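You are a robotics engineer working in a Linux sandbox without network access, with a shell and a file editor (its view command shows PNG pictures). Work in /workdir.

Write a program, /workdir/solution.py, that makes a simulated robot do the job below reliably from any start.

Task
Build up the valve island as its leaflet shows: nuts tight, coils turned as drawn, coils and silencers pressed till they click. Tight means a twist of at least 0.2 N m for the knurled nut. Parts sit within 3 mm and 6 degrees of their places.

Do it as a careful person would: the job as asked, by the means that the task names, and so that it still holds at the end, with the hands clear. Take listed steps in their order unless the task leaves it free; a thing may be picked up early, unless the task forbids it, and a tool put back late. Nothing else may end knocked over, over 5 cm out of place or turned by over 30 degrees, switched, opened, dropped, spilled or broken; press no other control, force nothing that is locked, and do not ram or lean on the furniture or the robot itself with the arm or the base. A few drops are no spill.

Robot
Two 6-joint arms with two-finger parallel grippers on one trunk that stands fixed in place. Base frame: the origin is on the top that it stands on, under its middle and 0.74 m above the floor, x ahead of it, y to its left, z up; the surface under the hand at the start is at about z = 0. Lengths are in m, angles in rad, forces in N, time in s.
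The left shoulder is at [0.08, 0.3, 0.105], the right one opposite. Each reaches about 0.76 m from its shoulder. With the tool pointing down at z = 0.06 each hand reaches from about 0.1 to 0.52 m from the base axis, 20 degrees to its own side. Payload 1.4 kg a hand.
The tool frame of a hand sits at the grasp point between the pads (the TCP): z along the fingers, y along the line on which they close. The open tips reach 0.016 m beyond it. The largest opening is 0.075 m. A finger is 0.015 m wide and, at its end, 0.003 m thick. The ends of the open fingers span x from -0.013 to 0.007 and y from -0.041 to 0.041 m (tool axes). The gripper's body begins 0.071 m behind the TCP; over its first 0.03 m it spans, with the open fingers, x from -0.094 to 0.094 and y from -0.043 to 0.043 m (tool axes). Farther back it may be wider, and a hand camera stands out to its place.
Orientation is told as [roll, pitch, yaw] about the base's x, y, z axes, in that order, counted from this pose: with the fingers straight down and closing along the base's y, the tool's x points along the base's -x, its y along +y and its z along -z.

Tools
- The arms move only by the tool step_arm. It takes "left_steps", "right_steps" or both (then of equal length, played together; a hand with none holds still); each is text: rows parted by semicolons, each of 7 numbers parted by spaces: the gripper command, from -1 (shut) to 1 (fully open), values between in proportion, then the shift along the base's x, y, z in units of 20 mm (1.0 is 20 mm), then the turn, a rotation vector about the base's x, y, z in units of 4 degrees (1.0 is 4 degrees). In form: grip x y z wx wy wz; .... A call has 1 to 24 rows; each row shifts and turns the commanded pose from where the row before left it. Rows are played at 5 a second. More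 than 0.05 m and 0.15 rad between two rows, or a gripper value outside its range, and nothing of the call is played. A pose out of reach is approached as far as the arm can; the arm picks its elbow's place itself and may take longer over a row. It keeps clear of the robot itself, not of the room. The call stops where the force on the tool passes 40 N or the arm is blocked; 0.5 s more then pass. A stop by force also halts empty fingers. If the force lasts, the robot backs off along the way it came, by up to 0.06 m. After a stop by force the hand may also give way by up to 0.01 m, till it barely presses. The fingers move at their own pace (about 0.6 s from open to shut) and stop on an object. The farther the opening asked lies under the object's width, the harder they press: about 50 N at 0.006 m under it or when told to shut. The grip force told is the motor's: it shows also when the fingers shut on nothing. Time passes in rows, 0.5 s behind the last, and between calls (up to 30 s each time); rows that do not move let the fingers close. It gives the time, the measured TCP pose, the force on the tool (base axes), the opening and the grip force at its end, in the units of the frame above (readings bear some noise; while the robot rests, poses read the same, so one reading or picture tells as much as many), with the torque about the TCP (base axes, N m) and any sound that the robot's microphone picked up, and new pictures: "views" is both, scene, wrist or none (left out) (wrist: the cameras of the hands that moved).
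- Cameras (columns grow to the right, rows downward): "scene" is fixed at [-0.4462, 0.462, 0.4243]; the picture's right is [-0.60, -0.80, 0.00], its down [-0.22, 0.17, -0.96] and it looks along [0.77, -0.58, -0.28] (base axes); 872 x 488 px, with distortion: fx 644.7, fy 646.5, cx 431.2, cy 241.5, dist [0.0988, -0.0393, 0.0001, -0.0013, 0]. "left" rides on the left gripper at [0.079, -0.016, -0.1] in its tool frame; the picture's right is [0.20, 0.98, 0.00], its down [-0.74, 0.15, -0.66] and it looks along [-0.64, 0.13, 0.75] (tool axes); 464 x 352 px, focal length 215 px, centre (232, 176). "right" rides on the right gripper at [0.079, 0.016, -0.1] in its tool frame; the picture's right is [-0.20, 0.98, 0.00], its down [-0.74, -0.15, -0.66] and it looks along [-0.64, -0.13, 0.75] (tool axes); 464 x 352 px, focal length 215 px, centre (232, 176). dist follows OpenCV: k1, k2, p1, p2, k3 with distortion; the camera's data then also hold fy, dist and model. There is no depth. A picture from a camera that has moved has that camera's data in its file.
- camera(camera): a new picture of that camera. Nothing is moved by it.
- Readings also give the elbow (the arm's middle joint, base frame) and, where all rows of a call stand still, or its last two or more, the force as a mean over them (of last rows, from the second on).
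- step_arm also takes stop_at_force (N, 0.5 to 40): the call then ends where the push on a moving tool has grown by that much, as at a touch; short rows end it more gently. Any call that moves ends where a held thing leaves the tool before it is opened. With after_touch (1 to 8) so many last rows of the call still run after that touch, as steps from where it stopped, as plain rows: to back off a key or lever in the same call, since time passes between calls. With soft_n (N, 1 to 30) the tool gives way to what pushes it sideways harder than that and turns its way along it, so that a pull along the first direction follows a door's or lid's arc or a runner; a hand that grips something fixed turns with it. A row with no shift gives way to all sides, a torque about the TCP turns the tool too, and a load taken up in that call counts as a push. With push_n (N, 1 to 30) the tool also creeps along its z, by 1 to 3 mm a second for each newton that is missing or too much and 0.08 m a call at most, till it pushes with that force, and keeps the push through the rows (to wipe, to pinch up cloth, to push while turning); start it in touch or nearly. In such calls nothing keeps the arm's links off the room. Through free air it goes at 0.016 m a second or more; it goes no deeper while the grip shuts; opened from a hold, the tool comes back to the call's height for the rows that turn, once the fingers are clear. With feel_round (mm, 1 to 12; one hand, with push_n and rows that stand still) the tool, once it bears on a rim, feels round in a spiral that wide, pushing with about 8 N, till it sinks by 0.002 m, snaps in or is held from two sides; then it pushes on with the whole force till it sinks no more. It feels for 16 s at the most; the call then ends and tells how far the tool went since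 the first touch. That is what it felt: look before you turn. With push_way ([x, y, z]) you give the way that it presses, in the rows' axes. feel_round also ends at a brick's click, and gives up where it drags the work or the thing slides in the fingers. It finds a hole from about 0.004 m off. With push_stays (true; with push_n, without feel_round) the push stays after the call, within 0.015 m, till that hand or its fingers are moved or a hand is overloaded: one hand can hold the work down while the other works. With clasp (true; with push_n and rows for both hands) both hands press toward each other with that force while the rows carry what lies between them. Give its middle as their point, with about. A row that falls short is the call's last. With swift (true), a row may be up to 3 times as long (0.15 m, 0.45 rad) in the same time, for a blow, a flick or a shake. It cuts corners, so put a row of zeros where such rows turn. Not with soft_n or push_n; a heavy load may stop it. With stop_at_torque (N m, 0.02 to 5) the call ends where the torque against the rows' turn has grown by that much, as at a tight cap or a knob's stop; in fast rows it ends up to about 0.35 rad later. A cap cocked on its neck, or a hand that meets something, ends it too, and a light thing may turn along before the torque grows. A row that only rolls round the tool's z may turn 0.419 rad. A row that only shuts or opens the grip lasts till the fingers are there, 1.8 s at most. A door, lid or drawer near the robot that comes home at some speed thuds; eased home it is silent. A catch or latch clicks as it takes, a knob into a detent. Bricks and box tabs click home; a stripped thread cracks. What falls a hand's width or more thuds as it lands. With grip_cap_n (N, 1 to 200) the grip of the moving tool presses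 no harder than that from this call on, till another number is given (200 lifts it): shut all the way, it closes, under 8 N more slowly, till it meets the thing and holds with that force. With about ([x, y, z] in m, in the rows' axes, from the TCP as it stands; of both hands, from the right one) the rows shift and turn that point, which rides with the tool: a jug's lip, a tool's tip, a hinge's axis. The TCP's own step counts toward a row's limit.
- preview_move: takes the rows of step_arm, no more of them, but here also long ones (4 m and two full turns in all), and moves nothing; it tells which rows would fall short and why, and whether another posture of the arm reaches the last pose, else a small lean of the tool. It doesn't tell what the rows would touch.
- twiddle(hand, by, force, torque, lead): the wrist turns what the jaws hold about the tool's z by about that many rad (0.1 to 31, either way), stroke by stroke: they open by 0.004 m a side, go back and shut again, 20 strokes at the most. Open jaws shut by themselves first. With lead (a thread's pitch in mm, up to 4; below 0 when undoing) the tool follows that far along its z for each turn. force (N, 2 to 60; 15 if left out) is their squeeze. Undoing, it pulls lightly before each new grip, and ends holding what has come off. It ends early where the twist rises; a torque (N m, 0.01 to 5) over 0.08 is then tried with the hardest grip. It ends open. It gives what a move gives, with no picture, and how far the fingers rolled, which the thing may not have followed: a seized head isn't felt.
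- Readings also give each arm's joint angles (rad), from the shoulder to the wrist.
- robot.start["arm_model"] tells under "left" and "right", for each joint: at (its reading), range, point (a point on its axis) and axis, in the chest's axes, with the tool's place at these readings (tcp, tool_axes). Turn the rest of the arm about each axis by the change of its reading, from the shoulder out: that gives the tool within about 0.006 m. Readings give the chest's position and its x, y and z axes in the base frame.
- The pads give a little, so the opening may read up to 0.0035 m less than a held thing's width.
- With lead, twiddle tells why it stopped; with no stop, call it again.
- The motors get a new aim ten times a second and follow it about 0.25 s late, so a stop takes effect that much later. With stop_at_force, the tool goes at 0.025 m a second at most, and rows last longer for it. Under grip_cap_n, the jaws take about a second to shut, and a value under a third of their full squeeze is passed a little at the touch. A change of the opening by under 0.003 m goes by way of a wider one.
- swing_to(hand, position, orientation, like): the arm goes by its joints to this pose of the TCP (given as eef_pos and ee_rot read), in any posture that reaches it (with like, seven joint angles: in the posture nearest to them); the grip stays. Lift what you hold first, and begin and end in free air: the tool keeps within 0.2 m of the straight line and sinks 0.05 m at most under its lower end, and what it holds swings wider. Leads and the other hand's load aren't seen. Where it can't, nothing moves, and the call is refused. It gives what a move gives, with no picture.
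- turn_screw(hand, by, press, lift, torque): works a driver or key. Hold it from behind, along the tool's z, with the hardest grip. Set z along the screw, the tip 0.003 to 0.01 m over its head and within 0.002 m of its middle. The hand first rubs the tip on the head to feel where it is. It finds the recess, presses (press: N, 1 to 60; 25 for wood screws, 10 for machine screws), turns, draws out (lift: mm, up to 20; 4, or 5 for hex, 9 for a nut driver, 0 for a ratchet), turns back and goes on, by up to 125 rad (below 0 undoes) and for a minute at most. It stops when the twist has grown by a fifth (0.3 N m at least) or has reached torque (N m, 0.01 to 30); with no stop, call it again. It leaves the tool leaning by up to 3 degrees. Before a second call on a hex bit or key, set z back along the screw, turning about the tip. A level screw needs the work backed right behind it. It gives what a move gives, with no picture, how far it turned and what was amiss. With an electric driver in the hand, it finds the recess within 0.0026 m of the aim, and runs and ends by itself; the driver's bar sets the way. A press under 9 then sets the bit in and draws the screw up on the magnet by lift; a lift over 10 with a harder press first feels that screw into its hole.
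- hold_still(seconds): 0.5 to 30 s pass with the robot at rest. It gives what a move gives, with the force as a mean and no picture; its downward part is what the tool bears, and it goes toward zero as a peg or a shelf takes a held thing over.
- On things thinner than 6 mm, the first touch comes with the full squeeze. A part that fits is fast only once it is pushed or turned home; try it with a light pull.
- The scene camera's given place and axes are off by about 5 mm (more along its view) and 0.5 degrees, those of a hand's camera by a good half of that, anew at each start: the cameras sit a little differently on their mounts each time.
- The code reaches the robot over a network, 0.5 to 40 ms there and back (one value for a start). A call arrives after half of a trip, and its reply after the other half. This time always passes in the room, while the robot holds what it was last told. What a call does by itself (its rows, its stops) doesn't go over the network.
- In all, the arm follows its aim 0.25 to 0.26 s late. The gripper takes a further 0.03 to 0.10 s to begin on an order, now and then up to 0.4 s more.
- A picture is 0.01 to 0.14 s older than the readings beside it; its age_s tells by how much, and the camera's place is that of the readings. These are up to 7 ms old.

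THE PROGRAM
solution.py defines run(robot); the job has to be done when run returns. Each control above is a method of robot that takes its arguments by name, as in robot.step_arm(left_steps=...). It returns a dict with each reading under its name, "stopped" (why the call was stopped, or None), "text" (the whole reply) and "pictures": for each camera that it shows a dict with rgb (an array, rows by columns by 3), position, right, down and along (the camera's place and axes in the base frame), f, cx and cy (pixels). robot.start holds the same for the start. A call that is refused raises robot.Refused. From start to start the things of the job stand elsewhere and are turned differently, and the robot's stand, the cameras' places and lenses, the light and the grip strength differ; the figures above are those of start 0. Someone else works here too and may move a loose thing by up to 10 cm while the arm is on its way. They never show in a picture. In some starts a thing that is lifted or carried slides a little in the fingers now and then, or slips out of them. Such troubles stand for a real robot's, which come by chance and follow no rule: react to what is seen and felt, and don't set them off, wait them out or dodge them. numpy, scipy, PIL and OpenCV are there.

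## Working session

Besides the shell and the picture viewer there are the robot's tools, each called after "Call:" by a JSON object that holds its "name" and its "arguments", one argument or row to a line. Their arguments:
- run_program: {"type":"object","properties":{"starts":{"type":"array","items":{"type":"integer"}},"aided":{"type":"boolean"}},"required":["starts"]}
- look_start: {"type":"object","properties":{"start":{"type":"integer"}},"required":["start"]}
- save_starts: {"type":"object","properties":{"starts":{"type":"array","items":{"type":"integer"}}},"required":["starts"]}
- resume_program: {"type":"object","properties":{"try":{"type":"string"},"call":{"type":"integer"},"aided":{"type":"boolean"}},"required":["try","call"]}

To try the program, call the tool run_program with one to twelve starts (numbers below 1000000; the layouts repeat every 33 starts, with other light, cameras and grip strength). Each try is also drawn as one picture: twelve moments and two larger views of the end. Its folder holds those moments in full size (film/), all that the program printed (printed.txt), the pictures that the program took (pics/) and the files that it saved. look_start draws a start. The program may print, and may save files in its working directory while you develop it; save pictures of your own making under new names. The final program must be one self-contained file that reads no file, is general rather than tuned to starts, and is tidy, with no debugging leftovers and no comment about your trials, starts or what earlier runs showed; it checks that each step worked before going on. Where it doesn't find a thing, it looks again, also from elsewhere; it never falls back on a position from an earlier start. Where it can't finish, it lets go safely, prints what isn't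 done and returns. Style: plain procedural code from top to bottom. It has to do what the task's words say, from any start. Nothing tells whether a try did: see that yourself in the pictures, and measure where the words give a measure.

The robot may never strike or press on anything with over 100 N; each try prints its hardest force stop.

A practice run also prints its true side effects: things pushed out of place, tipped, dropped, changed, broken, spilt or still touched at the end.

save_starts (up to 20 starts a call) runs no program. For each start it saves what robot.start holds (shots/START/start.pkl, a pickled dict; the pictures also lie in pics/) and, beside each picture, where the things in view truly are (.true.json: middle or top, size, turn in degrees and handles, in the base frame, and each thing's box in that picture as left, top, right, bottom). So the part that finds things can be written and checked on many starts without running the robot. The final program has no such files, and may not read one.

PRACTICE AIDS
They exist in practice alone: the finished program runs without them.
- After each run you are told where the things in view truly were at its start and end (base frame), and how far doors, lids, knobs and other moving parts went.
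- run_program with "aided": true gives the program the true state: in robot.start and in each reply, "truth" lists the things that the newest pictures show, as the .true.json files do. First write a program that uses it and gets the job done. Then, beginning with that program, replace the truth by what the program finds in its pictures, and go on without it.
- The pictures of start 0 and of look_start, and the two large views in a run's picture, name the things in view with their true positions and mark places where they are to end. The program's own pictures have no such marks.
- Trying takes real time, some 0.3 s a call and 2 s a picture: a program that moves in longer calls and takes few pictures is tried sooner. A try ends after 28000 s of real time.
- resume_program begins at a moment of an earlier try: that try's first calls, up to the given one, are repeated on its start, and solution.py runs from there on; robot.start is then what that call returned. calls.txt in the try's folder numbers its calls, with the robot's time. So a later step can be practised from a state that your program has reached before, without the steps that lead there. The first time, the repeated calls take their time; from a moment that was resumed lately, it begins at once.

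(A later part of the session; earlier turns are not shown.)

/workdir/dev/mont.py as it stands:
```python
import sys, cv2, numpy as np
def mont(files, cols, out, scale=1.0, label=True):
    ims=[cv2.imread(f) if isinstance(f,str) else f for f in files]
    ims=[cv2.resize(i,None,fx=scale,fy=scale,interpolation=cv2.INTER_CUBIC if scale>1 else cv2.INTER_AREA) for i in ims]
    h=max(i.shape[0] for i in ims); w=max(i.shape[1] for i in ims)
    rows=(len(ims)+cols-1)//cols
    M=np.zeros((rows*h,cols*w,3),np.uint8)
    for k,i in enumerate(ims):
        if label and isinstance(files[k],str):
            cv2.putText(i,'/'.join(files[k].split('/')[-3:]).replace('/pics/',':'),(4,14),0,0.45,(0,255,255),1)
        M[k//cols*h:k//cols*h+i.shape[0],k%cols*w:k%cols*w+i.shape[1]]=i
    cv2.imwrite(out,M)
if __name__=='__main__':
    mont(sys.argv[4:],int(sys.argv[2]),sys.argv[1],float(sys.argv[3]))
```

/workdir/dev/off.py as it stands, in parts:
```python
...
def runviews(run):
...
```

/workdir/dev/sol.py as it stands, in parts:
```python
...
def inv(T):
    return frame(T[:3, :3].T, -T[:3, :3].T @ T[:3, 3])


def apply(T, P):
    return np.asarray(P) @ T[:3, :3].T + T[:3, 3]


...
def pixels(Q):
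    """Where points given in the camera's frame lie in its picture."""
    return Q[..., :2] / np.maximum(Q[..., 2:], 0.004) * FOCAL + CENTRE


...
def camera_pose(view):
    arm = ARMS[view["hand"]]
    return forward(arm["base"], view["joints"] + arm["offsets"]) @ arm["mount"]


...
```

```bash
cd /workdir && cat src/80_handle.py
```

```text
# ---------------------------------------------------------------- picking up and setting down

def among_things(part):
    """The part's model, with the things round it as further solids that can hide its edges."""
    model, place = SHAPES[part["kind"]], np.r_[middle(part["kind"]), 1]
    planes = [E @ inv(T) @ part["pose"] for T, other in things([part]) for E in other["planes"]]
    return dict(model, planes=model["planes"] + [E for E in planes if (E @ place).max() < 0.12])


def see_again(view, part):
    """Corrects a loose part's pose from a close view; tells whether it lies about where it was thought to."""
    kind, camera, model = part["kind"], camera_pose(view), among_things(part)
    flat = settled(kind, part["pose"])
    expected, rock = (part["pose"], 3.0) if flat is None else (flat, 0.5)
    lever = twists(expected, shift(*place_of(part)))
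    covariance = lever @ spread(8, 8, 1.0, rock, rock, 10) @ lever.T
    starts = [(0, 0, (4, 3, 2, 2))] + [(x, y, (7, 5, 3, 2, 2)) for x in (-0.006, 0, 0.006) for y in (-0.006, 0, 0.006)]
    found = max((fit(view["image"], view["mask"], model, inv(camera) @ shift(x, y) @ part["pose"], covariance, reaches,
                     inv(camera) @ expected) for x, y, reaches in starts), key=lambda f: f["score"])
    log('  again', kind, mm(delta(part['pose'], camera @ found['pose'])), 'dz', (camera @ found['pose'] - expected)[2, 3] * 1e3, 'score', found['score'], 'seen', found['seen']); show('again', view, found)  # DEV
    if found["score"] < 0.55 or found["count"] < 25:
        return False
    part["pose"] = moved(part["pose"], delta(part["pose"], camera @ found["pose"]) * telling(kind))
    return True


def holds(hand, width):
    return -0.005 < ARMS[hand]["width"] - width < 0.003


def fit_held(view):
    """Finds how the held part sits in the fingers, also if it has slid; tells whether it is seen there."""
    arm = ARMS[view["hand"]]
    part, into = arm["held"], inv(arm["mount"])
    lever = twists(part["gripped"], inv(PINCH))
    roll = 1.5 if part["kind"] == "silencer" else 0.5

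    def fit_from(start, expected, slack):
        covariance = lever @ spread(slack, 0.5, slack, roll, 2 * slack, 0.5) @ lever.T
        return fit(view["image"], view["mask"], SHAPES[part["kind"]], into @ start, covariance, (6, 4, 3, 2, 2),
                   into @ expected)

    found = fit_from(part["in_hand"], part["gripped"], 1.0)
    if found["score"] < 0.8:
        starts = [inv(PINCH) @ frame(ry(a), (x, 0, z)) @ PINCH @ part["gripped"]
                  for a in (-0.25, 0, 0.25) for x in (-0.005, 0, 0.005) for z in (-0.009, -0.004, 0, 0.004)]
        slid = max((fit_from(start, start, 4.0) for start in starts), key=lambda f: f["score"])
        if slid["score"] > max(0.5, found["score"] + 0.12):
            found, part["gripped"] = slid, arm["mount"] @ slid["pose"]
            log('  SLID')  # DEV
    log('  held', mm(delta(inv(arm['mount'] @ found['pose']), inv(part['in_hand']))), found['score'], found['count']); view['fit'] = found  # DEV
    part["in_hand"] = arm["mount"] @ found["pose"]
    return found["score"] > 0.4


def let_go(hand, state):
    """Opens the fingers; what they held is then in this state."""
    part, ARMS[hand]["held"] = ARMS[hand]["held"], None
    part.update(state=state, pose=hand_pose(hand) @ part["in_hand"])
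    grip(hand, part["grasp"]["opening"])


def still_held(hand):
    """Tells whether a part is in the fingers; if it has slipped out, its place is unknown."""
    if ARMS[hand]["held"] and ARMS[hand]["width"] < 0.003:
        log('  SLIPPED', hand_pose(hand)[:3, 3] * 1e3)  # DEV
        let_go(hand, "lost")
    return ARMS[hand]["held"] is not None


def rise(hand, T, near, hover):
    """Lifts the hand from wherever it is over T, first straight up."""
    here = hand_pose(hand)
    low = shift(z=max(0.0, T[2, 3] + near - here[2, 3])) @ here
    high = above(hand, low, max(0.0, T[2, 3] + hover - low[2, 3]))
    for goal, stride in ((low, 0.008), (high, 0.02)):
        if not np.isnan(goal).any() and glide(hand, goal, stride):
            come_to_rest(hand)


def fly_over(hand, T, height):
    goal = above(hand, T, height)
    return leeway(hand, goal) > 0 and park(OTHER[hand]) and travel(hand, posture(hand, goal))


def push(hand, force, count, **options):
    """Presses straight down with this force for so many rows."""
    play(hand, [ARMS[hand]["aim"]] * count, push_n=force, push_way=[0, 0, -1], **options)
    ARMS[hand]["aim"] = ARMS[hand]["read"]


def pick(hand, part, grasp):
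    """Picks a part up, looking again on the way down; tells whether the hand has it."""
    arm, (near, hover) = ARMS[hand], heights(part["kind"], part["pose"])
    arm["grip"], T = grasp["opening"], part["pose"] @ grasp["pose"]
    if not fly_over(hand, T, hover):
        return False
    for height in (near, 0.0, 0.0, None):
        if not see_again(look(hand), part):
            part["state"] = "lost"
            break
        T = part["pose"] @ grasp["pose"]
        off = delta(hand_pose(hand), T)
        if norm(off[:3]) < (0.0045 if height is None else 0.0018):
            grip(hand, 0.0, grip_cap_n=200)
            if holds(hand, grasp["width"]):
                in_hand = moved(np.eye(4), off * (1, 0, 1, 0, 1, 0)) @ inv(grasp["pose"])
                part.update(state="held", grasp=grasp, in_hand=in_hand, gripped=in_hand)
                arm["held"] = part
            else:
                grip(hand, grasp["opening"])
            break
        if norm(off[:3]) < 0.01:
            come_to_rest(hand)
        if height is None or leeway(hand, T) < 0 or clearance(grasp_room(hand, part, grasp), posture(hand, T)) < 0:
            break
        if not glide(hand, shift(z=height) @ T, 0.008, stop_at_force=18):
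            break
    rise(hand, T, near, hover)
    return still_held(hand)


def set_down(hand, pose):
    """Stands the held part on the table at this pose; tells whether that worked."""
    part = ARMS[hand]["held"]
    near, hover = heights(part["kind"], pose)
    arrived = fly_over(hand, pose @ inv(part["in_hand"]), hover)
    if not still_held(hand) or not arrived:
        return False
    fit_held(look(hand))
    T = pose @ inv(part["in_hand"])
    if glide(hand, shift(z=near) @ T, 0.01) and glide(hand, shift(z=0.002) @ T, 0.005, stop_at_force=20):
        push(hand, 4, 6)
    if still_held(hand):
        log('  down', mm(delta(T, hand_pose(hand))), ARMS[hand]['force'])  # DEV
        let_go(hand, "loose")
        part["pose"] = pose
    rise(hand, T, near, hover)
    return part["state"] == "loose"


# ---------------------------------------------------------------- fitting parts to the island

THREAD_START, LEAD = 0.0074, 0.000195
MOST_LAG = np.array([0.005, 0.005, 0.005, 0.03, 0.03, 0.03])


def shifted_piece(piece, by):
    if piece[0] == "box":
        return "box", piece[1] + by, piece[2] + by
    return (piece[0], *np.add(piece[1:], (*by, by[2], 0, 0) if piece[0] != "ring" else (*by, 0)))


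def fit_island(view, seat, mask, but=None):
    """The manifold's pose in the camera's frame, from its edges and those of the parts on it."""
    pieces = [shifted_piece(piece, part["seat"][:3, 3]) for part in WORLD["parts"]
              if part["state"] == "placed" and part is not but for piece in SHAPES[part["kind"]]["pieces"]]
    model, lever = shape(*SHAPES["manifold"]["pieces"], *pieces), twists(np.eye(4), seat)
    expected = inv(camera_pose(view)) @ WORLD["manifold"]
    covariance = lever @ spread(1.5, 1.5, 1.0, 0.4, 0.4, 0.4) @ lever.T
    found = max((fit(view["image"], mask, model, expected @ shift(x, y), covariance, (5, 3, 2, 2), expected)
                 for x, y in ((0, 0), (0.003, 0), (-0.003, 0), (0, 0.003), (0, -0.003))), key=lambda f: f["score"])
    log('  island', mm(delta(expected @ seat, found['pose'] @ seat)), found['score'], found['count']); show('island', view, found, view.get('fit'))  # DEV
    return found["pose"] if found["score"] > 0.5 and found["count"] > 50 else expected


def sight_seat(hand, seat):
    """Where the hand's camera sees the seat, and with it how the part is held; None if the part isn't seen."""
    arm, part, view = ARMS[hand], ARMS[hand]["held"], look(hand)
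    if not fit_held(view):
        return None
    figure = paint(np.zeros(SIZE, np.uint8), SHAPES[part["kind"]]["solids"], inv(arm["mount"]) @ part["in_hand"])
    return camera_pose(view) @ fit_island(view, seat, view["mask"] | grown(figure, 3)) @ seat


def line_up(hand, seat, gaps):
    """Steers the held part by eye down through these gaps over its stud, pin or hole.

    Gives the pose that the hand must be sent to for the seat and the way still to go; None if the part is gone.
    """
    arm, part = ARMS[hand], ARMS[hand]["held"]
    goal, lag = sight_seat(hand, seat), np.zeros(6)
    for gap in gaps if goal is not None else ():
        T = goal @ inv(part["in_hand"])
        over = shift(z=ENTRY[part["kind"]] + gap) @ T
        glide(hand, moved(over, lag), 0.01)
        seen = sight_seat(hand, seat) if still_held(hand) else None
        if seen is None:
            break
        lag = (lag + 0.5 * delta(hand_pose(hand), over)).clip(-MOST_LAG, MOST_LAG)
        goal = moved(goal, 0.6 * delta(goal, seen))
        off = delta(seen, hand_pose(hand) @ part["in_hand"]) * telling(part["kind"])
        log('  error', mm(off), 'lag', mm(lag))  # DEV
        if gap == gaps[-1] or gap < 0.004 and norm(off[:2]) < 0.0008 and norm(off[3:]) < 0.025:
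            return moved(goal @ inv(part["in_hand"]), lag), off[2]
    return None


def learn_from_stall(hand, seat):
    """A part that stands on the rim has a known height, which tells how far from the camera it is held."""
    arm, part, seen = ARMS[hand], ARMS[hand]["held"], sight_seat(hand, seat)
    if seen is not None:
        into, ray = inv(seen) @ hand_pose(hand), (part["in_hand"] - arm["mount"])[:3, 3]
        step = ray * (ENTRY[part["kind"]] - 0.0005 - (into @ part["in_hand"])[2, 3]) / (into[2, :3] @ ray)
        log('  STALL', mm(delta(seen, hand_pose(hand) @ part['in_hand'])), step * 1e3)  # DEV
        if norm(step) < 0.006:
            part["in_hand"] = part["gripped"] = shift(*step) @ part["in_hand"]


def lower_in(hand, kind, T, way, feel):
    """Lowers the lined-up part onto its seat and presses it home; tells whether it got there."""
    rests_at = THREAD_START if kind == "nut" else 0.0
    WORLD["heard"], home = "", hand_pose(hand)[2, 3] - way + rests_at
    on_rim = max(0.0025, (ENTRY[kind] - rests_at) / 2)

    def short():
        return hand_pose(hand)[2, 3] - home

    glide(hand, shift(z=rests_at) @ T, 0.002, stop_at_force=12)
    log('  lowered', short() * 1e3, WORLD['heard'])  # DEV
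    if feel and short() > on_rim and still_held(hand):
        push(hand, 12, 4, feel_round=3)
        log('  FELT', mm(delta(T, hand_pose(hand))), WORLD['heard'])  # DEV
        glide(hand, shift(z=-max(0.0, short())) @ hand_pose(hand), 0.002, stop_at_force=12)
    if short() > on_rim or not still_held(hand):
        return False
    push(hand, {"valve": 8, "nut": 4}.get(kind, 18), 6)
    log('  pushed', short() * 1e3, WORLD['heard'], ARMS[hand]['force'])  # DEV
    return short() < 0.0025 if kind in ("valve", "nut") else "snap" in WORLD["heard"]


def put_on(hand, pose, seat):
    """Carries the held part to its seat and sets it in at this pose; tells whether that worked."""
    part, turned = ARMS[hand]["held"], inv(WORLD["manifold"]) @ pose
    (near, hover), T = heights(part["kind"], pose), pose @ inv(part["in_hand"])
    arrived = fly_over(hand, T, hover)
    if not still_held(hand) or not arrived:
        return False
    for attempt in range(4):
        lined_up = line_up(hand, turned, (0.008, 0.003, 0.0024, 0.002, 0.0016))
        if not lined_up:
            break
        if lower_in(hand, part["kind"], *lined_up, feel=attempt == 2):
            let_go(hand, "placed")
            part.update(seat=seat, pose=WORLD["manifold"] @ seat)
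        if not still_held(hand):
            break
        learn_from_stall(hand, turned)
        rise(hand, T, near - 0.002, near + 0.002)
        if not still_held(hand):
            break
    rise(hand, T, near, hover)
    still_held(hand)
    return part["state"] == "placed"


def off_seat(view, part, height=0.0):
    """How far a placed part is seen to be from its seat, or None if it is not seen there."""
    kind, camera = part["kind"], camera_pose(view)
    own = grown(paint(np.zeros(SIZE, np.uint8), SHAPES[kind]["solids"], inv(camera) @ part["pose"] @ shift(z=height)), 5)
    island, mask = fit_island(view, part["seat"], view["mask"] | own, part), np.zeros(SIZE, np.uint8)
    for other in WORLD["parts"]:
        if other["state"] == "placed" and other["seat"][2, 3] >= part["seat"][2, 3] and other is not part:
            if norm(place_of(other) - camera[:3, 3]) < norm(place_of(part) - camera[:3, 3]):
                paint(mask, SHAPES[other["kind"]]["solids"], island @ other["seat"])
    X = island @ part["seat"]
    view["seat height"] = (camera @ X)[2, 3]
    found = max((fit(view["image"], view["mask"] | grown(mask, 2), SHAPES[kind], X @ shift(z=z),
                     spread(0.3, 0.3, 3, 1, 1, 0.01 if kind in ROUND else 4), (4, 3, 2, 2))
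                 for z in (0, 0.003, 0.006, 0.009, 0.012)), key=lambda f: f["score"])
    log('  OFF SEAT', kind, mm(delta(X, found['pose'])), found['score'], found['count']); show('seat', view, found)  # DEV
    return delta(X, found["pose"]) if found["score"] > 0.45 else None


def sits(off):
    return off is not None and norm(off[:3]) < 0.002 and norm(off[3:]) < np.radians(4.5)


# ---------------------------------------------------------------- tightening a nut

STROKE_OPENING = 0.036


def best_stroke(part):
    """The hand, the grasp and the span of turns (high to low) with which a nut on its stud is best turned."""
    options = []
    for hand, lean in itertools.product(SIDE, (0, -0.15, 0.15, -0.3, -0.45)):
        grasp = frame(ry(lean), (0, 0, 0.012 + 0.006 * abs(lean))) @ PINCH
        space, (x, y, _) = room(hand, STROKE_OPENING, [part], 0.0, PARKED), part["pose"][:3, 3] - BASES[hand]

        def free(a):
            T = part["pose"] @ frame(rz(a)) @ grasp
            return (leeway(hand, np.array([T, shift(z=0.01) @ T])).min() > 0.06
                    and clearance(space, posture(hand, shift(z=0.003) @ T)) > 0.005)

        turns = np.arctan2(y, x) - yaw_of(part["pose"]) + np.linspace(1.65, -1.65, 34)
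        for span in (list(run) for ok, run in itertools.groupby(turns, free) if ok):
            if len(span) > 4:
                entry = max(span, key=lambda a: elbow_room(space, part["pose"] @ frame(rz(a), (0, 0, 0.015)) @ grasp,
                                                           0.008, 0.035) - 0.001 * abs(a - np.mean(span)))
                options.append((len(span) * (1 - 1.5 * abs(lean)), hand, grasp, span[0], span[-1], entry))
    return max(options, key=lambda option: option[0])[1:] if options else None


def tighten(part):
    """Runs a nut down its stud stroke by stroke and twists it tight; tells whether it is down and tight."""
    stroke = best_stroke(part)
    if stroke is None:
        return False
    hand, grasp, first, last, entry = stroke
    arm, axis = ARMS[hand], part["pose"]
    log('  strokes', hand, first, last, entry, np.degrees(tilt_of(grasp)))  # DEV

    def angle():
        return entry + yaw_of(inv(axis @ frame(rz(entry))) @ hand_pose(hand) @ inv(grasp))

    def turn(to, step, lead=0.0, **options):
        start = angle()
        turns = np.linspace(start, to, int(abs(to - start) / step) + 2)[1:]
        return play(hand, [as_read(hand, axis @ frame(rz(a), (0, 0, max(0.0, height + (a - start) * lead))) @ grasp)
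                           for a in turns], **options)

    arm["grip"], T = 0.045, axis @ frame(rz(entry)) @ grasp
    if not fly_over(hand, T, 0.05):
        return False
    glide(hand, shift(z=0.025) @ T)
    come_to_rest(hand)
    view = look(hand)
    off, tight = off_seat(view, part, THREAD_START), False
    axis = shift(z=view["seat height"] - axis[2, 3]) @ axis
    T = axis @ frame(rz(entry)) @ grasp
    if off is not None:
        arm["grip"], height = STROKE_OPENING, np.clip(off[2], 0.0, THREAD_START)
        glide(hand, shift(z=height) @ T, 0.005, stop_at_force=25)
        for _ in range(int(55 / (first - last)) + 2):
            if not turn(first, 0.14, stop_at_torque=0.6):
                break
            grip(hand, 0.0, grip_cap_n=30)
            if not holds(hand, 0.026):
                break
            snug = not turn(last, 0.14, LEAD, stop_at_torque=0.2) or arm["torque"][2] > 0.16
            height = max(0.0, height - (first - angle()) * LEAD)
            log('  stroke', snug, height * 1e3, angle(), arm['torque'], arm['force'])  # DEV
            if snug:
                grip(hand, STROKE_OPENING)
                turn(min(first, entry + 0.2), 0.14)
                grip(hand, 0.0, grip_cap_n=45)
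                turn(angle() - 0.4, 0.05)
                tight = arm["torque"][2] > 0.32
                log('  TWIST', arm['torque'], arm['force'], arm['width'])  # DEV
            grip(hand, STROKE_OPENING)
            if tight:
                break
        grip(hand, STROKE_OPENING, grip_cap_n=200)
        turn(entry, 0.14)
    glide(hand, shift(z=0.025) @ T, 0.008)
    part["off"] = off_seat(look(hand), part)
    rise(hand, T, 0.025, 0.05)
    return tight and sits(part["off"])
```

```bash
cd /workdir && cat src/90_run.py dev/devhooks.py dev/build.py dev/ed.py dev/ev.sh dev/sh.sh dev/expbase.py dev/off.py
```

```text
# ---------------------------------------------------------------- the job

def leaflet_steps():
    """What goes where on the manifold, in the leaflet's order."""
    steps = [("valve", colour, (0, y, 0), colour + " valve") for colour, y in STATIONS.items()]
    steps += [("nut", "grey", (-14, y, 28), "nut of the %s valve" % colour) for colour, y in STATIONS.items()]
    steps += [("coil", "grey", (28, y, 28), "coil of the %s valve" % colour) for colour, y in STATIONS.items()]
    steps += [("silencer", "yellow", (0, 94 * side, -11.5), hand + " silencer") for hand, side in SIDE.items()]
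    return [{"kind": kind, "colour": colour, "seat": shift(*np.array(at) / 1000), "name": name}
            for kind, colour, at, name in steps]


def move_aside(part):
    """Sets a loose part down on free table."""
    for _ in range(4):
        move = (part["state"] == "loose" or search(part)) and plan(part, None, stopovers(part))
        if not move or carry_out(move):
            break


def make_way(steps):
    """Moves aside the parts that could no longer be picked up once the earlier ones are on the manifold."""
    real = WORLD["parts"]
    for part in [part for part in real if part["state"] == "loose" and part["kind"] in ("nut", "coil", "silencer")]:
        earlier = itertools.takewhile(lambda step: step["kind"] != part["kind"], steps)
        WORLD["parts"] = real + [dict(step, state="placed", pose=WORLD["manifold"] @ step["seat"]) for step in earlier]
        shut_in = norm(place_of(part) - WORLD["manifold"][:3, 3]) < 0.15 and not can_pick(part)
        WORLD["parts"] = real
        if shut_in:
            move_aside(part)


def carry_out(move, seat=None):
    """Picks the part up and sets it down or on its seat. What fails is noted, so that it is next tried otherwise."""
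    hand, part, grasp = move["hand"], move["part"], move["grasp"]
    log('MOVE', part['kind'], hand, 'cost', move['cost'], 'last', move['last'], 'from', place_of(part) * 1e3, 'to', move['goal'][:3, 3] * 1e3, 'w', grasp['opening'], 'lean', np.degrees(np.arcsin(-(move['start'] @ grasp['pose'])[2, 0]))); snap()  # DEV
    part["pose"] = move["start"]
    if not pick(hand, part, grasp):
        WORLD["failed"].append((hand, move["start"] @ grasp["pose"]))
        log('  PICK FAILED')  # DEV
        return False
    if put_on(hand, move["goal"], seat) if move["last"] else set_down(hand, move["goal"]):
        return True
    log('  PUT FAILED')  # DEV
    if ARMS[hand]["held"]:
        WORLD["failed"].append((hand, move["goal"] @ grasp["pose"]))
        set_down(hand, move["start"])
    return False


def finish(hand, part):
    """Tightens a part that was just put on, if it is a nut, and checks by eye that it sits as drawn."""
    if part["kind"] == "nut":
        done = any(tighten(part) for _ in range(3))
    else:
        part["off"] = off_seat(look(hand), part)
        done = sits(part["off"])
    log('  CHECK', done)  # DEV
    if not done and part["off"] is None:
        part["state"] = "lost"
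    elif not done:
        part.update(state="loose", pose=moved(part["pose"], part["off"]))
    return done


def install(step):
    """Brings a part of the step's sort onto its seat; tells whether it sits there."""
    for _ in range(14):
        parts = [part for part in WORLD["parts"] if alike(part, step) and part["state"] != "placed"]
        for part in parts:
            if part["state"] == "lost":
                search(part)
        move = next_move([part for part in parts if part["state"] == "loose"], step["seat"])
        if move is None:
            log('NOTE no move', step['name'], [(p['state'], p['pose'] is not None and place_of(p) * 1e3) for p in parts])  # DEV
            return False
        if carry_out(move, step["seat"]) and move["last"] and finish(move["hand"], move["part"]):
            return True
    return False


def run(robot):
    begin(robot)
    steps = leaflet_steps()
    WORLD["parts"] = [{"kind": step["kind"], "colour": step["colour"], "state": "lost", "pose": None}
                      for step in steps + [{"kind": "stand", "colour": "grey"}]]
    survey()
    find_leaflet()
    map_table()
    take_stock(WORLD["views"], False)
    make_way(steps)
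    while steps and install(steps[0]):
        steps.pop(0)
    for hand in SIDE:
        park(hand)
    print("Not done: " + ", ".join(step["name"] for step in steps) if steps else "The valve island is built.")
import pickle as _pk, time as _time, traceback as _tb
np.set_printoptions(precision=2, suppress=True, linewidth=200)
_LOG = []
_TXT = []
_N = [0]
def log(*a):
    _TXT.append('[%d] ' % _N[0] + ' '.join(('%.4g' % x if isinstance(x, (float, np.floating)) else str(x)) for x in a))
def mm(d):
    return np.r_[np.array(d[:3]) * 1e3, np.degrees(d[3:])].round(1)
def show(name, view, *fits, k=2):
    im = cv2.resize(np.ascontiguousarray(view['rgb'][:, :, ::-1]), None, fx=k, fy=k, interpolation=cv2.INTER_CUBIC)
    for f in fits:
        if f and 'uv' in f:
            for p, g in zip(f['uv'], f['met']):
                cv2.circle(im, tuple(((p + 0.5) * k - 0.5).round().astype(int)), 1, (0, 255, 0) if g else (255, 0, 255), -1)
    cv2.imwrite('v%04d_%s.jpg' % (_N[0], name), im)
class _Spy:
    def __init__(s, r):
        s._r = r; s.start = r.start; s.Refused = r.Refused; s.truth = r.start.get('truth')
    def __getattr__(s, n):
        def f(**kw):
            _N[0] += 1
            r = getattr(s._r, n)(**kw)
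            s.truth = r.get('truth', s.truth)
            _LOG.append((_N[0], n, kw, {k: v for k, v in r.items() if k != 'pictures'}))
            extra = {k: v for k, v in r.items() if not (k.startswith(('left_', 'right_', 'chest', 'left joints', 'right joints', 'stopped in')) or k in ('text', 'clock', 'pictures', 'truth', 'taken', 'stops so far')) and v is not None}
            if extra: log('   <' + n + '>', extra)
            return r
        return f
def _strip(x):
    if isinstance(x, dict): return {k: _strip(v) for k, v in x.items() if k not in ('robot', 'image', 'tone', 'light', 'table', 'mask', 'rgb', 'colours', 'fit')}
    if isinstance(x, list): return [_strip(v) for v in x]
    return x
_SNAP = {}
def snap():
    _SNAP[_N[0]] = _pk.dumps((_strip(ARMS), _strip({k: v for k, v in WORLD.items() if k != 'views'})))
_run = run
def run(robot):
    t = _time.time()
    try:
        _run(_Spy(robot))
    except Exception:
        log(_tb.format_exc()); print(_tb.format_exc()[-700:])
    log('real s', _time.time() - t, 'cpu', _time.process_time())
    open('log.txt', 'w').write('\n'.join(_TXT) + '\n')
    _pk.dump((robot.start, _LOG, _strip(ARMS), _strip(WORLD), _SNAP), open('log.pkl', 'wb'))
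import sys,glob,re
# usage: build.py [final] [extra files...]
final='final' in sys.argv[1:]
s=''.join(open(f).read() for f in sorted(glob.glob('/workdir/src/*.py'))+[a for a in sys.argv[1:] if a!='final'])
if final:
    s=''.join(l for l in s.splitlines(True) if not l.rstrip().endswith('# DEV'))
    s=re.sub(r',\n +}\n','}\n',s).rstrip()+'\n'
else:
    s+='\n'+open('/workdir/dev/devhooks.py').read()
    open('/workdir/dev/sol.py','w').write(s)
open('/workdir/solution.py','w').write(s)
import sys
def sub(f,a,b,n=1):
    p='/workdir/src/'+f;s=open(p).read()
    assert s.count(a)>=1,(f,a)
    assert n!=1 or s.count(a)==1,(f,a,s.count(a))
    open(p,'w').write(s.replace(a,b))
def func(f,name,new):
    import re
    p='/workdir/src/'+f;s=open(p).read()
    m=re.search(r'^def %s\(.*?(?=\n\n\n|\Z)'%name,s,re.S|re.M);assert m,name
    t=s[:m.start()]+new.strip('\n')+s[m.end():] if new.strip() else s[:m.start()]+s[m.end()+3:]
    open(p,'w').write(t if t.endswith('\n') else t+'\n')
#!/bin/bash
# events of runs
for r in "$@"; do echo "== $r"; grep -E "FAILED|STALL|CHECK False|SLI|FELT|NO ROUTE|<step_arm>|Error|real s|FOUND|LOST|NOTE" $r/log.txt | grep -v "heard': 'snap'}" | grep -v 'torque grew' | awk '/FOUND/{n++; if(n<=12 && (c==""||c==$1)){c=$1; next}} {print}' | cut -c1-170 | tail -${N:-14}; done
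#!/bin/bash
# sh.sh run from to : log lines of these calls, shortened
awk -v a=$2 -v b=$3 '{n=substr($1,2)+0} n>=a&&n<=b' /workdir/runs/$1/log.txt | grep -v "<preview" | sed -E "s/the commanded pose.*//; s/stopped in row/row/; s/\{'stopped': //; s/ +/ /g; s/\[ /[/g; s/'//g; s/push_way: \[0, 0, -1\]//" | cut -c1-${W:-175}
def cal_views(h,P,n,rng):
    out=[];space=room(h)
    for _ in range(20000):
        R=rz(rng.uniform(-np.pi,np.pi))@rx(rng.normal(0,0.15))@ry(rng.normal(0,0.2))
        uv=np.array([rng.uniform(190,270),rng.uniform(70,120)])
        ray=R@MOUNTS[h][:3,:3]@np.append((uv-CENTRE)/FOCAL,1);ray/=norm(ray)
        T=frame(R,P-ray*rng.uniform(.16,.26)-R@MOUNTS[h][:3,3]);q=reach(h,T,.08)
        if q is None or T[2,3]<.11 or T[0,3]>0.36 or clearance(space,q)<0.03: continue
        out.append(q)
        if len(out)==n: break
    return sorted(out,key=lambda q:q[5])
def truth_pose(t):
    k=t['name'].split()[-1]
    return frame(rz(np.radians(t['yaw']+90)),t['centre'][:2]+[0])@shift(-0.008 if k=='coil' else 0)
def park(h): return travel(h,np.array([SIDE[h]*0.9,0.1,1.35,1.4,0,0]))
def setup(robot,hands):
    begin(robot)
    tr=robot.start['truth']
    st=[t for t in tr if t['name']=='silencer stand'][0]['centre']
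    M0=WORLD['M0']=WORLD['manifold']=shift(st[0]-0.075,st[1]-0.225,0.032)
    rng=np.random.default_rng(0)
    for h in hands:
        V=[look(h,robot.start['pictures'][h])]
        park(OTHER[h])
        for q in cal_views(h,M0[:3,3],8,rng):
            travel(h,q,0.03);V.append(look(h))
        calibrate_mount(h,V)
        for v in V:
            f=find_manifold(v)
            if f: add_sighting(v,f)
    calibrate()
    log('M',mm(delta(M0,WORLD['manifold'])),[np.degrees(a['offsets']) for a in ARMS.values()],np.round([s['misfit'] for s in WORLD['sightings']],1))
    for t in tr:
        k=t['name'].split()[-1]
        if k in SHAPES: WORLD['parts'].append(dict(kind=k,colour=t['name'].split()[0],pose=WORLD['manifold']@inv(M0)@truth_pose(t),state='loose'))
def cover(view,but=(),held=True):
    C=inv(camera_pose(view));m=np.zeros(SIZE,np.uint8);arm=ARMS[view['hand']]
    for p in WORLD['parts']:
        if p['state']=='placed' and not any(p is b for b in but): paint(m,SHAPES[p['kind']]['solids'],C@p['pose'])
    if held and arm['held']: paint(m,SHAPES[arm['held']['kind']]['solids'],inv(arm['mount'])@arm['held']['in_hand'])
    return grown(m,3)|view['mask']
def pick(h,part,G,width):
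    k=part['kind'];yaw=0.01 if k in('nut','silencer') else 5
    travel(h,reach(h,shift(z=0.06)@part['pose']@G))
    for z in (0.03,0):
        v=look(h);C=camera_pose(v)
        f=fit(v['image'],v['mask'],SHAPES[k],inv(C)@part['pose'],spread(10,10,1,.4,.4,yaw),(10,8,5,3,2,2))
        d=delta(part['pose'],C@f['pose']);log('part',k,mm(d),f['score'],f['seen']);show('pick',v,f)
        part['pose']=moved(part['pose'],d*[1,1,0,0,0,1])
        ARMS[h]['grip']=width
        glide(h,shift(z=z)@part['pose']@G)
    grip(h,0)
    part['in_hand']=inv(hand_pose(h))@part['pose'];part['state']='held';ARMS[h]['held']=part
    log('in hand by kin',mm(delta(inv(G),part['in_hand'])))
    part['in_hand'][1,3]=0
    inhand(h,look(h),G)
    glide(h,shift(z=0.06)@part['pose']@G)
    inhand(h,look(h),G)
def inhand(h,v,G):
    arm=ARMS[h];part=arm['held'];k=part['kind']
    f=fit(v['image'],v['mask'],SHAPES[k],inv(arm['mount'])@part['in_hand'],spread(2,1,2,.5,3,.01 if k in('nut','silencer') else .5),(6,4,3,2,2))
    part['in_hand']=arm['mount']@f['pose']
    log('in hand',mm(delta(inv(G),part['in_hand'])),f['score'],f['seen'],'sd',mm(np.sqrt(np.diag(np.linalg.inv(f['information']+np.eye(6))))))
    return f
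def observe(h,G,goal,name):
    v=look(h);f=inhand(h,v,G);C=camera_pose(v);M=WORLD['manifold']
    m=fit(v['image'],cover(v),SHAPES['manifold'],inv(C)@M,spread(1.5,1.5,1.5,.5,.5,.5),(5,3,2,2))
    rel=inv(m['pose'])@f['pose']
    log(name,'manifold vs kin',mm(delta(M,C@m['pose'])),m['score'],m['count'],'PART vs goal',mm(delta(goal,rel)));show(name,v,f,m)
    return rel
def align(h,G,goal,n=5):
    M=WORLD['manifold'];arm=ARMS[h]
    for i in range(n):
        rel=observe(h,G,goal,'align');d=delta(goal,rel)
        if norm(d[:2])<0.0004 and norm(d[3:])<0.01 or i==n-1: break
        K=arm['held']['in_hand']
        play(h,[arm['aim']@K@moved(np.eye(4),-d*(1 if i==0 else .7))@inv(K)])
def tr(robot,name):
    log('TRUTH',[(t['name'],(np.array(t['centre'])-WORLD['M0'][:3,3]).round(3).tolist(),t['yaw'],t['tilt'],t['foot_top_z']) for t in robot.truth if t['name'].endswith(name) and abs(t['centre'][0]-WORLD['M0'][0,3])<.07 and abs(t['centre'][1]-WORLD['M0'][1,3])<.13])
def near(kind,x,y): return min((p for p in WORLD['parts'] if p['kind']==kind and p['state']=='loose'),key=lambda p:norm(p['pose'][:2,3]-(x,y)))
def restore(robot,run,n):
    import pickle
    A,W=pickle.loads(pickle.load(open(f'/workdir/runs/{run}/log.pkl','rb'))[4][n])
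    ARMS.update(A);WORLD.update(W);WORLD['robot']=robot;WORLD['views']=[]
    for a in ARMS.values():
        if a['held']: a['held']=[p for p in WORLD['parts'] if p['state']=='held'][0]
    if 'left_eef_pos' in robot.start: note(robot.start)
import pickle,sys
import sol
from sol import *
import dv
def views(run):
    st,lg,V=dv.load(run)
    class R: start=st
    begin(R);W=[]
    for v in V:
        note(v['r']);W.append(look(v['h'],v))
    for h in SIDE: calibrate_mount(h,[w for w in W if w['hand']==h and w['width']>0.07][:8])
    for w in W: w['mask']=gripper_mask(w['hand'],w['width'])
    s=[t for t in st['truth'] if t['name']=='silencer stand'][0]['centre']
    return st,W,shift(s[0]-0.075,s[1]-0.225,0.032)
import glob
def runviews(run):
    st,L,A,W,S=pickle.load(open(f'/workdir/runs/{run}/log.pkl','rb'))
    ARMS.update(A);WORLD.update(W)
    for h in SIDE: ARMS[h].setdefault('base',BASES[h])
    files=sorted((f for f in glob.glob(f'/workdir/runs/{run}/pics/*.png') if '/000_' not in f),key=lambda f:int(f.split('/')[-1].split('_')[0]));V={};note(st)
    for n,name,kw,r in L:
        if 'left_eef_pos' in r: note(r)
        if name=='camera':
            f=files.pop(0)
            if kw['camera'] in SIDE: V[n]=look(kw['camera'],{'rgb':cv2.imread(f)[:,:,::-1]});V[n]['truth']=r.get('truth')
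    return st,V
```

```bash
cd /workdir && python3 dev/build.py && ls runs/018_start8 | head -100 | tr '\n' ' ' && N=60 dev/ev.sh runs/018_start8 runs/018_start15 | cut -c1-140
```

```text
calls.txt film film.png log.pkl log.txt pics printed.txt solution.py v0102_again.jpg v0104_again.jpg v0106_again.jpg v0112_island.jpg v0114_island.jpg v0116_island.jpg v0118_island.jpg v0124_island.jpg v0124_seat.jpg v0127_again.jpg v0129_again.jpg v0131_again.jpg v0133_again.jpg v0147_again.jpg v0149_again.jpg v0151_again.jpg v0156_island.jpg v0158_island.jpg v0160_island.jpg v0166_island.jpg v0166_seat.jpg v0168_again.jpg v0170_again.jpg v0172_again.jpg v0178_island.jpg v0180_island.jpg v0182_island.jpg v0188_island.jpg v0188_seat.jpg v0190_again.jpg v0192_again.jpg v0194_again.jpg v0199_island.jpg v0201_island.jpg v0203_island.jpg v0205_island.jpg v0207_island.jpg v0209_island.jpg v0217_island.jpg v0217_seat.jpg v0316_island.jpg v0316_seat.jpg v0321_again.jpg v0323_again.jpg v0325_again.jpg v0342_again.jpg v0344_again.jpg v0357_again.jpg v0359_again.jpg v0361_again.jpg v0373_again.jpg v0375_again.jpg v0377_again.jpg v0382_island.jpg v0384_island.jpg v0386_island.jpg v0394_island.jpg v0394_seat.jpg v0482_island.jpg v0482_seat.jpg v0487_island.jpg v0487_seat.jpg v0574_island.jpg v0574_seat.jpg v0579_island.jpg v0579_seat.jpg v0668_island.jpg v0668_seat.jpg v0673_again.jpg v0675_again.jpg v0677_again.jpg v0679_again.jpg v0685_island.jpg v0687_island.jpg v0689_island.jpg v0691_island.jpg v0694_island.jpg v0696_island.jpg v0698_island.jpg v0700_island.jpg v0703_island.jpg v0705_island.jpg v0707_island.jpg v0711_island.jpg v0714_island.jpg v0716_island.jpg v0718_island.jpg v0720_island.jpg v0735_again.jpg v0737_again.jpg v0739_again.jpg v0741_again.jpg == runs/018_start8
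[1052]   PUT FAILED
[1055]   SLID
[1073]   SLID
[1078]    <step_arm> {'stopped': "stopped in row 3 (left hand): the force on the tool changed by as much as was asked; the commanded pose no
[1079]   STALL [-0.2  0.9 15.7 -0.2 -0.   0.1] [ 2.85  0.72 -4.39]
[1082]   SLID
[1087]    <step_arm> {'stopped': "stopped in row 4 (left hand): the force on the tool changed by as much as was asked; the commanded pose no
[1088]   STALL [-0.3  1.2 15.5  0.4  0.2 -0.1] [ 2.7   0.68 -4.16]
[1095]   SLID
[1102]    <step_arm> {'stopped': "stopped in row 4 (left hand): the force on the tool changed by as much as was asked; the commanded pose no
[1103]    <step_arm> {'the left tool went since the first touch': [0.0001, -0.0008, -0.0001]}
[1103]   FELT [-2.4 -0.1 20.3 -1.1  0.8 -0.5] 
[1104]    <step_arm> {'stopped': "stopped in row 5 (left hand): the force on the tool changed by as much as was asked; the commanded pose no
[1105]   STALL [-2.6 -0.5 16.4 -1.1  1.  -0.2] [ 3.28  0.82 -5.06]
[1113]    <step_arm> {'stopped': "stopped in row 4 (left hand): the force on the tool changed by as much as was asked; the commanded pose no
[1114]   STALL [ 0.3  0.5 16.7 -0.1 -0.1 -0.1] [ 3.55  0.89 -5.48]
[1118]   PUT FAILED
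[1139]   SLID
[1150]    <step_arm> {'stopped': "stopped in row 4 (left hand): the force on the tool changed by as much as was asked; the commanded pose no
[1151]   STALL [-0.7  0.4 16.5  0.4  0.4  0. ] [ 3.67  0.94 -5.77]
[1159]    <step_arm> {'stopped': "stopped in row 4 (left hand): the force on the tool changed by as much as was asked; the commanded pose no
[1160]   STALL [ 0.3 -0.6 16.5  0.1 -0.5  0. ] [ 3.75  0.96 -5.88]
[1168]    <step_arm> {'stopped': "stopped in row 4 (left hand): the force on the tool changed by as much as was asked; the commanded pose no
[1169]    <step_arm> {'the left tool went since the first touch': [-0.0001, -0.0006, 0.0]}
[1169]   FELT [ 4.  -3.2 16.9  1.6  0.5 -1.4] 
[1170]    <step_arm> {'stopped': "stopped in row 4 (left hand): the force on the tool changed by as much as was asked; the commanded pose no
[1171]   STALL [-0.4 -0.6 16.6  2.6 -0.1 -0.5] [ 3.87  1.   -6.09]
[1185]    <step_arm> {'stopped': "stopped in row 4 (left hand): the force on the tool changed by as much as was asked; the commanded pose no
[1186]   STALL [-0.3 -1.2 16.6 -0.1 -0.3  0.2] [ 3.81  0.98 -5.98]
[1190]   PUT FAILED
[1211]   SLID
[1222]    <step_arm> {'stopped': "stopped in row 4 (left hand): the force on the tool changed by as much as was asked; the commanded pose no
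[1223]   STALL [-1.9 -0.9 16.8  0.3  1.1  0.1] [ 3.35  0.83 -5.08]
[1231]    <step_arm> {'stopped': "stopped in row 4 (left hand): the force on the tool changed by as much as was asked; the commanded pose no
[1232]   STALL [-0.6 -0.7 17.   0.1  0.1 -0.2] [ 3.52  0.87 -5.34]
[1240]    <step_arm> {'stopped': "stopped in row 4 (left hand): the force on the tool changed by as much as was asked; the commanded pose no
[1241]    <step_arm> {'the left tool went since the first touch': [-0.0005, -0.0009, -0.0005]}
[1241]   FELT [ 2.1 -1.1 16.7  0.7  3.8  0.4] 
[1242]    <step_arm> {'stopped': "stopped in row 5 (left hand): the force on the tool changed by as much as was asked; the commanded pose no
[1243]   STALL [-2.  -1.1 16.3  0.8  5.2  0.4] [ 2.92  0.72 -4.43]
[1250]   SLID
[1257]    <step_arm> {'stopped': "stopped in row 4 (left hand): the force on the tool changed by as much as was asked; the commanded pose no
[1258]   STALL [-1.8 -1.1 16.1 -0.3  0.9  0.1] [ 2.93  0.73 -4.44]
[1262]   PUT FAILED
[1265]   SLID
[1283]   SLID
[1294]    <step_arm> {'stopped': "stopped in row 4 (left hand): the force on the tool changed by as much as was asked; the commanded pose no
[1295]   STALL [ 0.6  0.9 17.2 -0.   2.  -0.4] [ 4.63  1.24 -7.41]
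[1303]    <step_arm> {'stopped': "stopped in row 4 (left hand): the force on the tool changed by as much as was asked; the commanded pose no
[1304]   STALL [-0.7  0.5 17.2 -0.2  0.1 -0.1] [ 4.87  1.3  -7.81]
[1316]    <step_arm> {'stopped': "stopped in row 5 (left hand): the force on the tool changed by as much as was asked; the commanded pose no
[1317]    <step_arm> {'the left tool went since the first touch': [-0.0002, -0.0005, 0.0002]}
[1317]   FELT [ 4.7  0.8 20.6 -0.5 -2.2 -0.8] 
[1318]    <step_arm> {'stopped': "stopped in row 4 (left hand): the force on the tool changed by as much as was asked; the commanded pose no
[1319]   SLID
[1319]   STALL [-3.  -0.  18.5 -0.   0.8 -0.6] [  6.4    1.75 -10.38]
[1334]   SLID
[1334]   STALL [-1.2 -0.5 17.2  0.8  3.1 -0.4] [ 6.38  1.75 -9.93]
[1338]   PUT FAILED
[1348] real s 1371 cpu 161
== runs/018_start15
[109]   SLIPPED [179.14  81.17  93.36]
[110]   PICK FAILED
[116] FOUND blue valve [181.84  78.91  25.78] tilt 0.0326 11.63 0.9774
[124]   PICK FAILED
[128] FOUND blue valve [155.88 142.15  25.41] tilt 0.1096 8.784 1
[168]   SLIPPED [420.36 240.8   84.1 ]
[169]   PICK FAILED
[173] FOUND yellow valve [418.06 252.51  22.21] tilt 0.4003 11.47 0.9833
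[297]    <step_arm> {'stopped': 'stopped in row 3 (right hand): the held thing left the tool; the commanded pose is now the measured one'}
[507]    <step_arm> {'stopped': 'stopped in row 3 (right hand): the held thing left the tool; the commanded pose is now the measured one'}
[553]    <step_arm> {'stopped': 'stopped in row 3 (right hand): the held thing left the tool; the commanded pose is now the measured one'}
[553]   SLIPPED [ 404.93 -376.66   87.93]
[554]   PICK FAILED
[558] FOUND grey coil [ 410.65 -357.32   13.62] tilt 90.18 5.978 0.8929
[645]    <step_arm> {'stopped': "stopped in row 6 (right hand): the force on the tool changed by as much as was asked; the commanded pose no
[646]   STALL [-1.6 -0.6 23.  -0.1  0.1 -0. ] [-0.02  0.    0.03]
[663] NOTE no move coil of the red valve [('loose', array([ 410.65, -357.32,   13.62]))]
[664] real s 587.8 cpu 72.33
```

```bash
cd /workdir && W=170 dev/sh.sh 018_start8 318 396 | grep -v " play " | head -60; python3 dev/mont.py /tmp/m.png 2 0.8 runs/018_start8/v0321_again.jpg runs/018_start8/v0373_again.jpg runs/018_start8/v0382_island.jpg runs/018_start8/v0394_seat.jpg
```

```text
[318] CHECK True
[318] MOVE nut left cost 2.286 last True from [244.89 -39.09 7.75] to [277.12 280.54 60.01] w 0.044 lean 0.007617
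[321] again nut [-0.6 -3.3 -0.3 0. 0.1 0. ] dz -0.4604 score 0.8193 seen 1
[323] again nut [-0.6 0.3 0.5 -0. -0.1 -0. ] dz 0.06288 score 0.703 seen 1
[325] again nut [-1.3 -0.3 0.8 0. -0.2 -0. ] dz 0.8899 score 0.8333 seen 1
[329] <step_arm> row 3 (left hand): the held thing left the tool; 
[329] SLIPPED [252.41 -31.8 91.27]
[330] PUT FAILED
[338] FOUND grey nut [243.76 -40.96 7.18] tilt 0.0318 3.382 0.9219
[338] MOVE nut left cost 2.293 last True from [243.76 -40.96 7.18] to [277.12 280.54 60.01] w 0.044 lean 0.02721
[342] again nut [0.5 1.3 0.3 0. 0.1 0. ] dz -0.3903 score 0.869 seen 1
[344] again nut [-8.6 -1.9 0.3 -0. -0.1 -0. ] dz -0.0691 score 0.1683 seen 1
[346] PICK FAILED
[352] FOUND grey nut [164.03 9.71 7.82] tilt 0.04553 3.225 0.8857
[353] MOVE nut left cost 2.268 last True from [164.03 9.71 7.82] to [277.12 280.54 60.01] w 0.044 lean -0.003015
[357] again nut [1.8 3.1 0.3 -0. 0. 0. ] dz 0.2101 score 0.8313 seen 1
[359] again nut [1.1 0.7 0. 0. 0.1 -0. ] dz 0.2141 score 0.7576 seen 1
[361] again nut [0.1 0.4 0.4 -0.1 -0.1 -0. ] dz 0.6026 score 0.7193 seen 1
[364] SLIPPED [164.67 6.6 84.16]
[365] PICK FAILED
[369] FOUND grey nut [139.77 49.62 7.43] tilt 0.005245 1.525 0.7534
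[371] MOVE nut left cost 2.265 last True from [139.77 49.62 7.43] to [277.12 280.54 60.01] w 0.044 lean 0.004304
[373] again nut [-0.8 -0.3 0.1 0. 0.1 0. ] dz -0.3323 score 0.7143 seen 1
[375] again nut [-0.7 -0.1 0.1 0. -0.2 0. ] dz -0.1858 score 0.8 seen 1
[377] again nut [-0.3 0.3 -0.5 -0.1 0.2 0. ] dz -0.6464 score 0.6897 seen 1
[382] held [0.9 0.2 -0.2 -0. -0.2 -0. ] 0.7463 50
[382] island [-0.7 0.2 -0.2 0. 0. 0. ] 0.7761 891
[384] held [-0.1 0. 0.1 -0. 0.9 -0. ] 0.7463 50
[384] island [-0.3 -0. -0.2 -0.1 0.4 -0.1] 0.7645 899
[384] error [-1.5 -0.1 20.9 0.1 0.6 0. ] lag [0.3 0.1 -0.4 0. -0.1 -0. ]
[386] held [0. 0. -0. -0. -0.3 0. ] 0.7612 51
[386] island [-0.3 -0.2 -0.4 -0. 0.2 -0.1] 0.7596 910
[386] error [0.3 -0. 15.5 0. -0.1 0. ] lag [0. 0.3 -0.6 -0. -0.1 -0. ]
[387] lowered 0.2946 
[388] pushed -7.622 [0.6 0.4 -0.2]
[391] strokes left 1.559 -1.741 -0.04076 0
[394] island [-0.4 0.7 -0.6 0.1 0.3 0.1] 0.7904 909
[394] OFF SEAT nut [-0. 0. -4.1 0. -0.2 0. ] 0.8454 82
```

View /tmp/m.png

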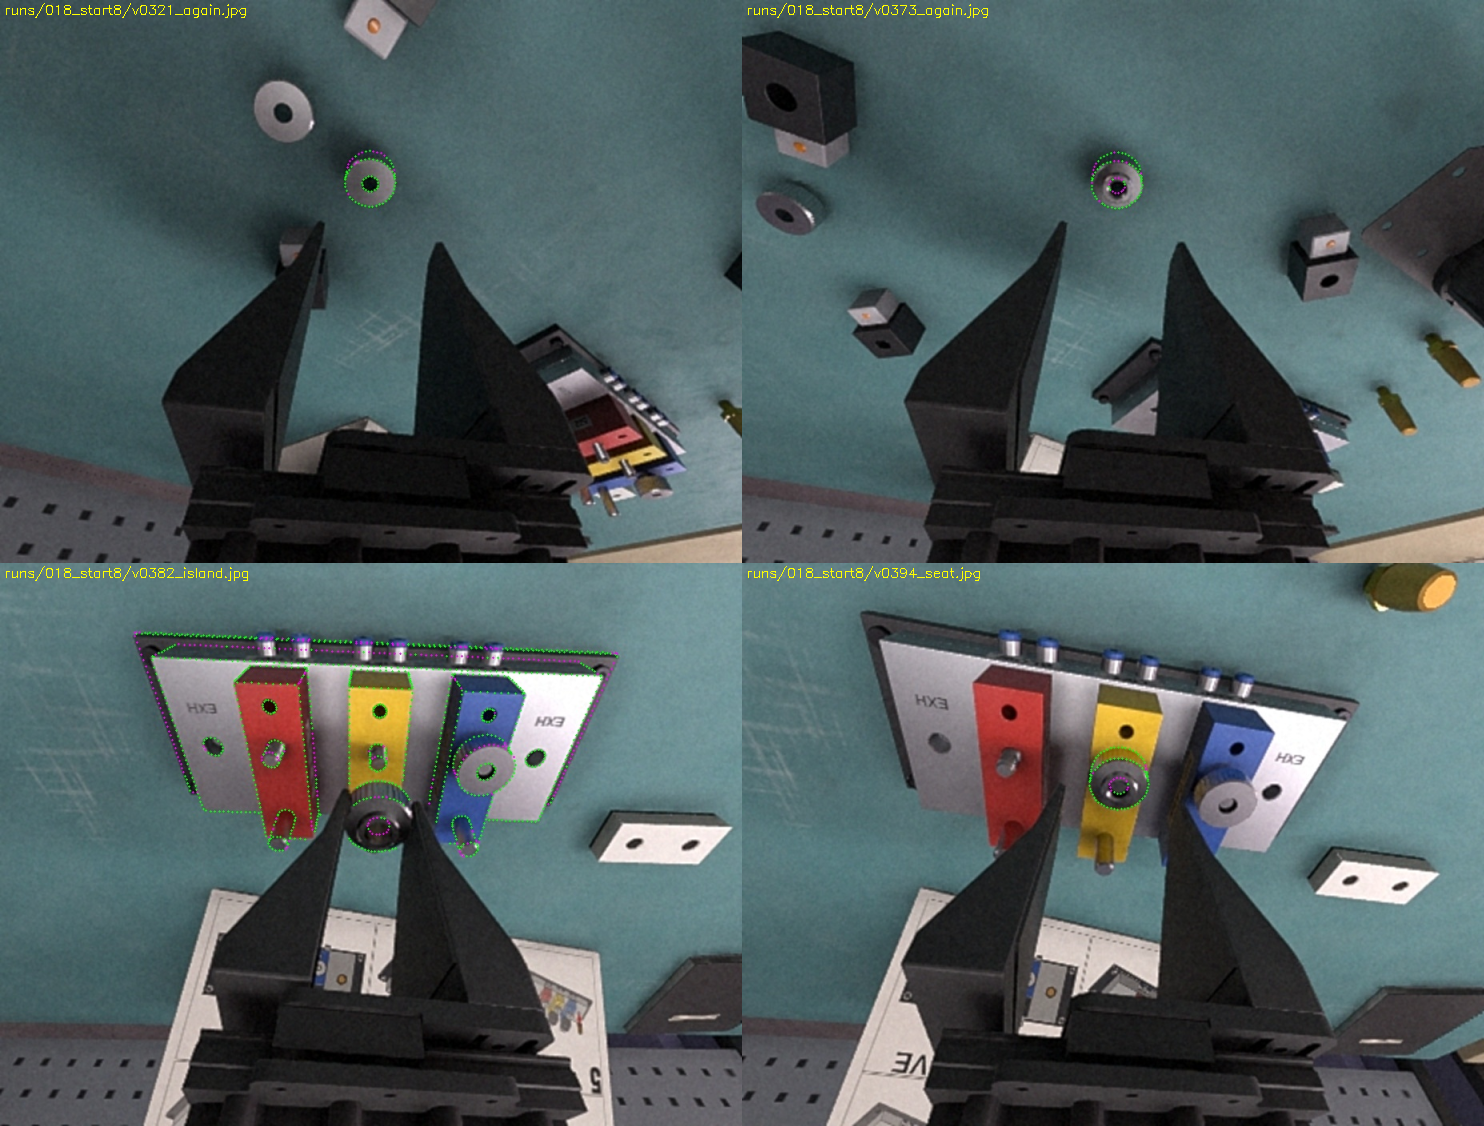

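```bash
cd /workdir/dev && cat > t18.py <<'E'
import off
from off import *
st,V=runviews('018_start8')
ims=[]
for n in sorted(V):
    if 366<=n<=394:
        v=V[n];t=[t for t in v['truth'] if 'nut' in t['name']] if v['truth'] else []
        print(n,[(x['name'],x['centre'],x['tilt'],x['foot_top_z']) for x in t if x['tilt']>20])
        f=[x for x in t if x['tilt']>20]
        if f:
            uv=pixels(apply(inv(camera_pose(v)),np.array(f[0]['centre'])))
            c=cv2.getRectSubPix(v['rgb'][:,:,::-1].copy(),(80,80),tuple(map(float,uv)))
            ims.append(cv2.resize(c,None,fx=5,fy=5,interpolation=cv2.INTER_CUBIC))
while len(ims)%4: ims.append(ims[0]*0)
cv2.imwrite('/tmp/m.png',np.vstack([np.hstack(ims[i:i+4]) for i in range(0,len(ims),4)]))
E
python3 t18.py
```

```text
367 [('knurled nut', [0.139, 0.052, 0.008], 180, [0.0, 0.016])]
369 [('knurled nut', [0.139, 0.052, 0.008], 180, [0.0, 0.016])]
373 [('knurled nut', [0.139, 0.052, 0.008], 180, [0.0, 0.016])]
375 [('knurled nut', [0.139, 0.052, 0.008], 180, [0.0, 0.016])]
377 [('knurled nut', [0.139, 0.052, 0.008], 180, [0.0, 0.016])]
382 [('knurled nut', [0.279, 0.28, 0.111], 179, [0.103, 0.12])]
384 [('knurled nut', [0.276, 0.28, 0.093], 179, [0.084, 0.101])]
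386 [('knurled nut', [0.277, 0.28, 0.087], 179, [0.079, 0.096])]
394 [('knurled nut', [0.276, 0.28, 0.068], 180, [0.06, 0.076])]
```

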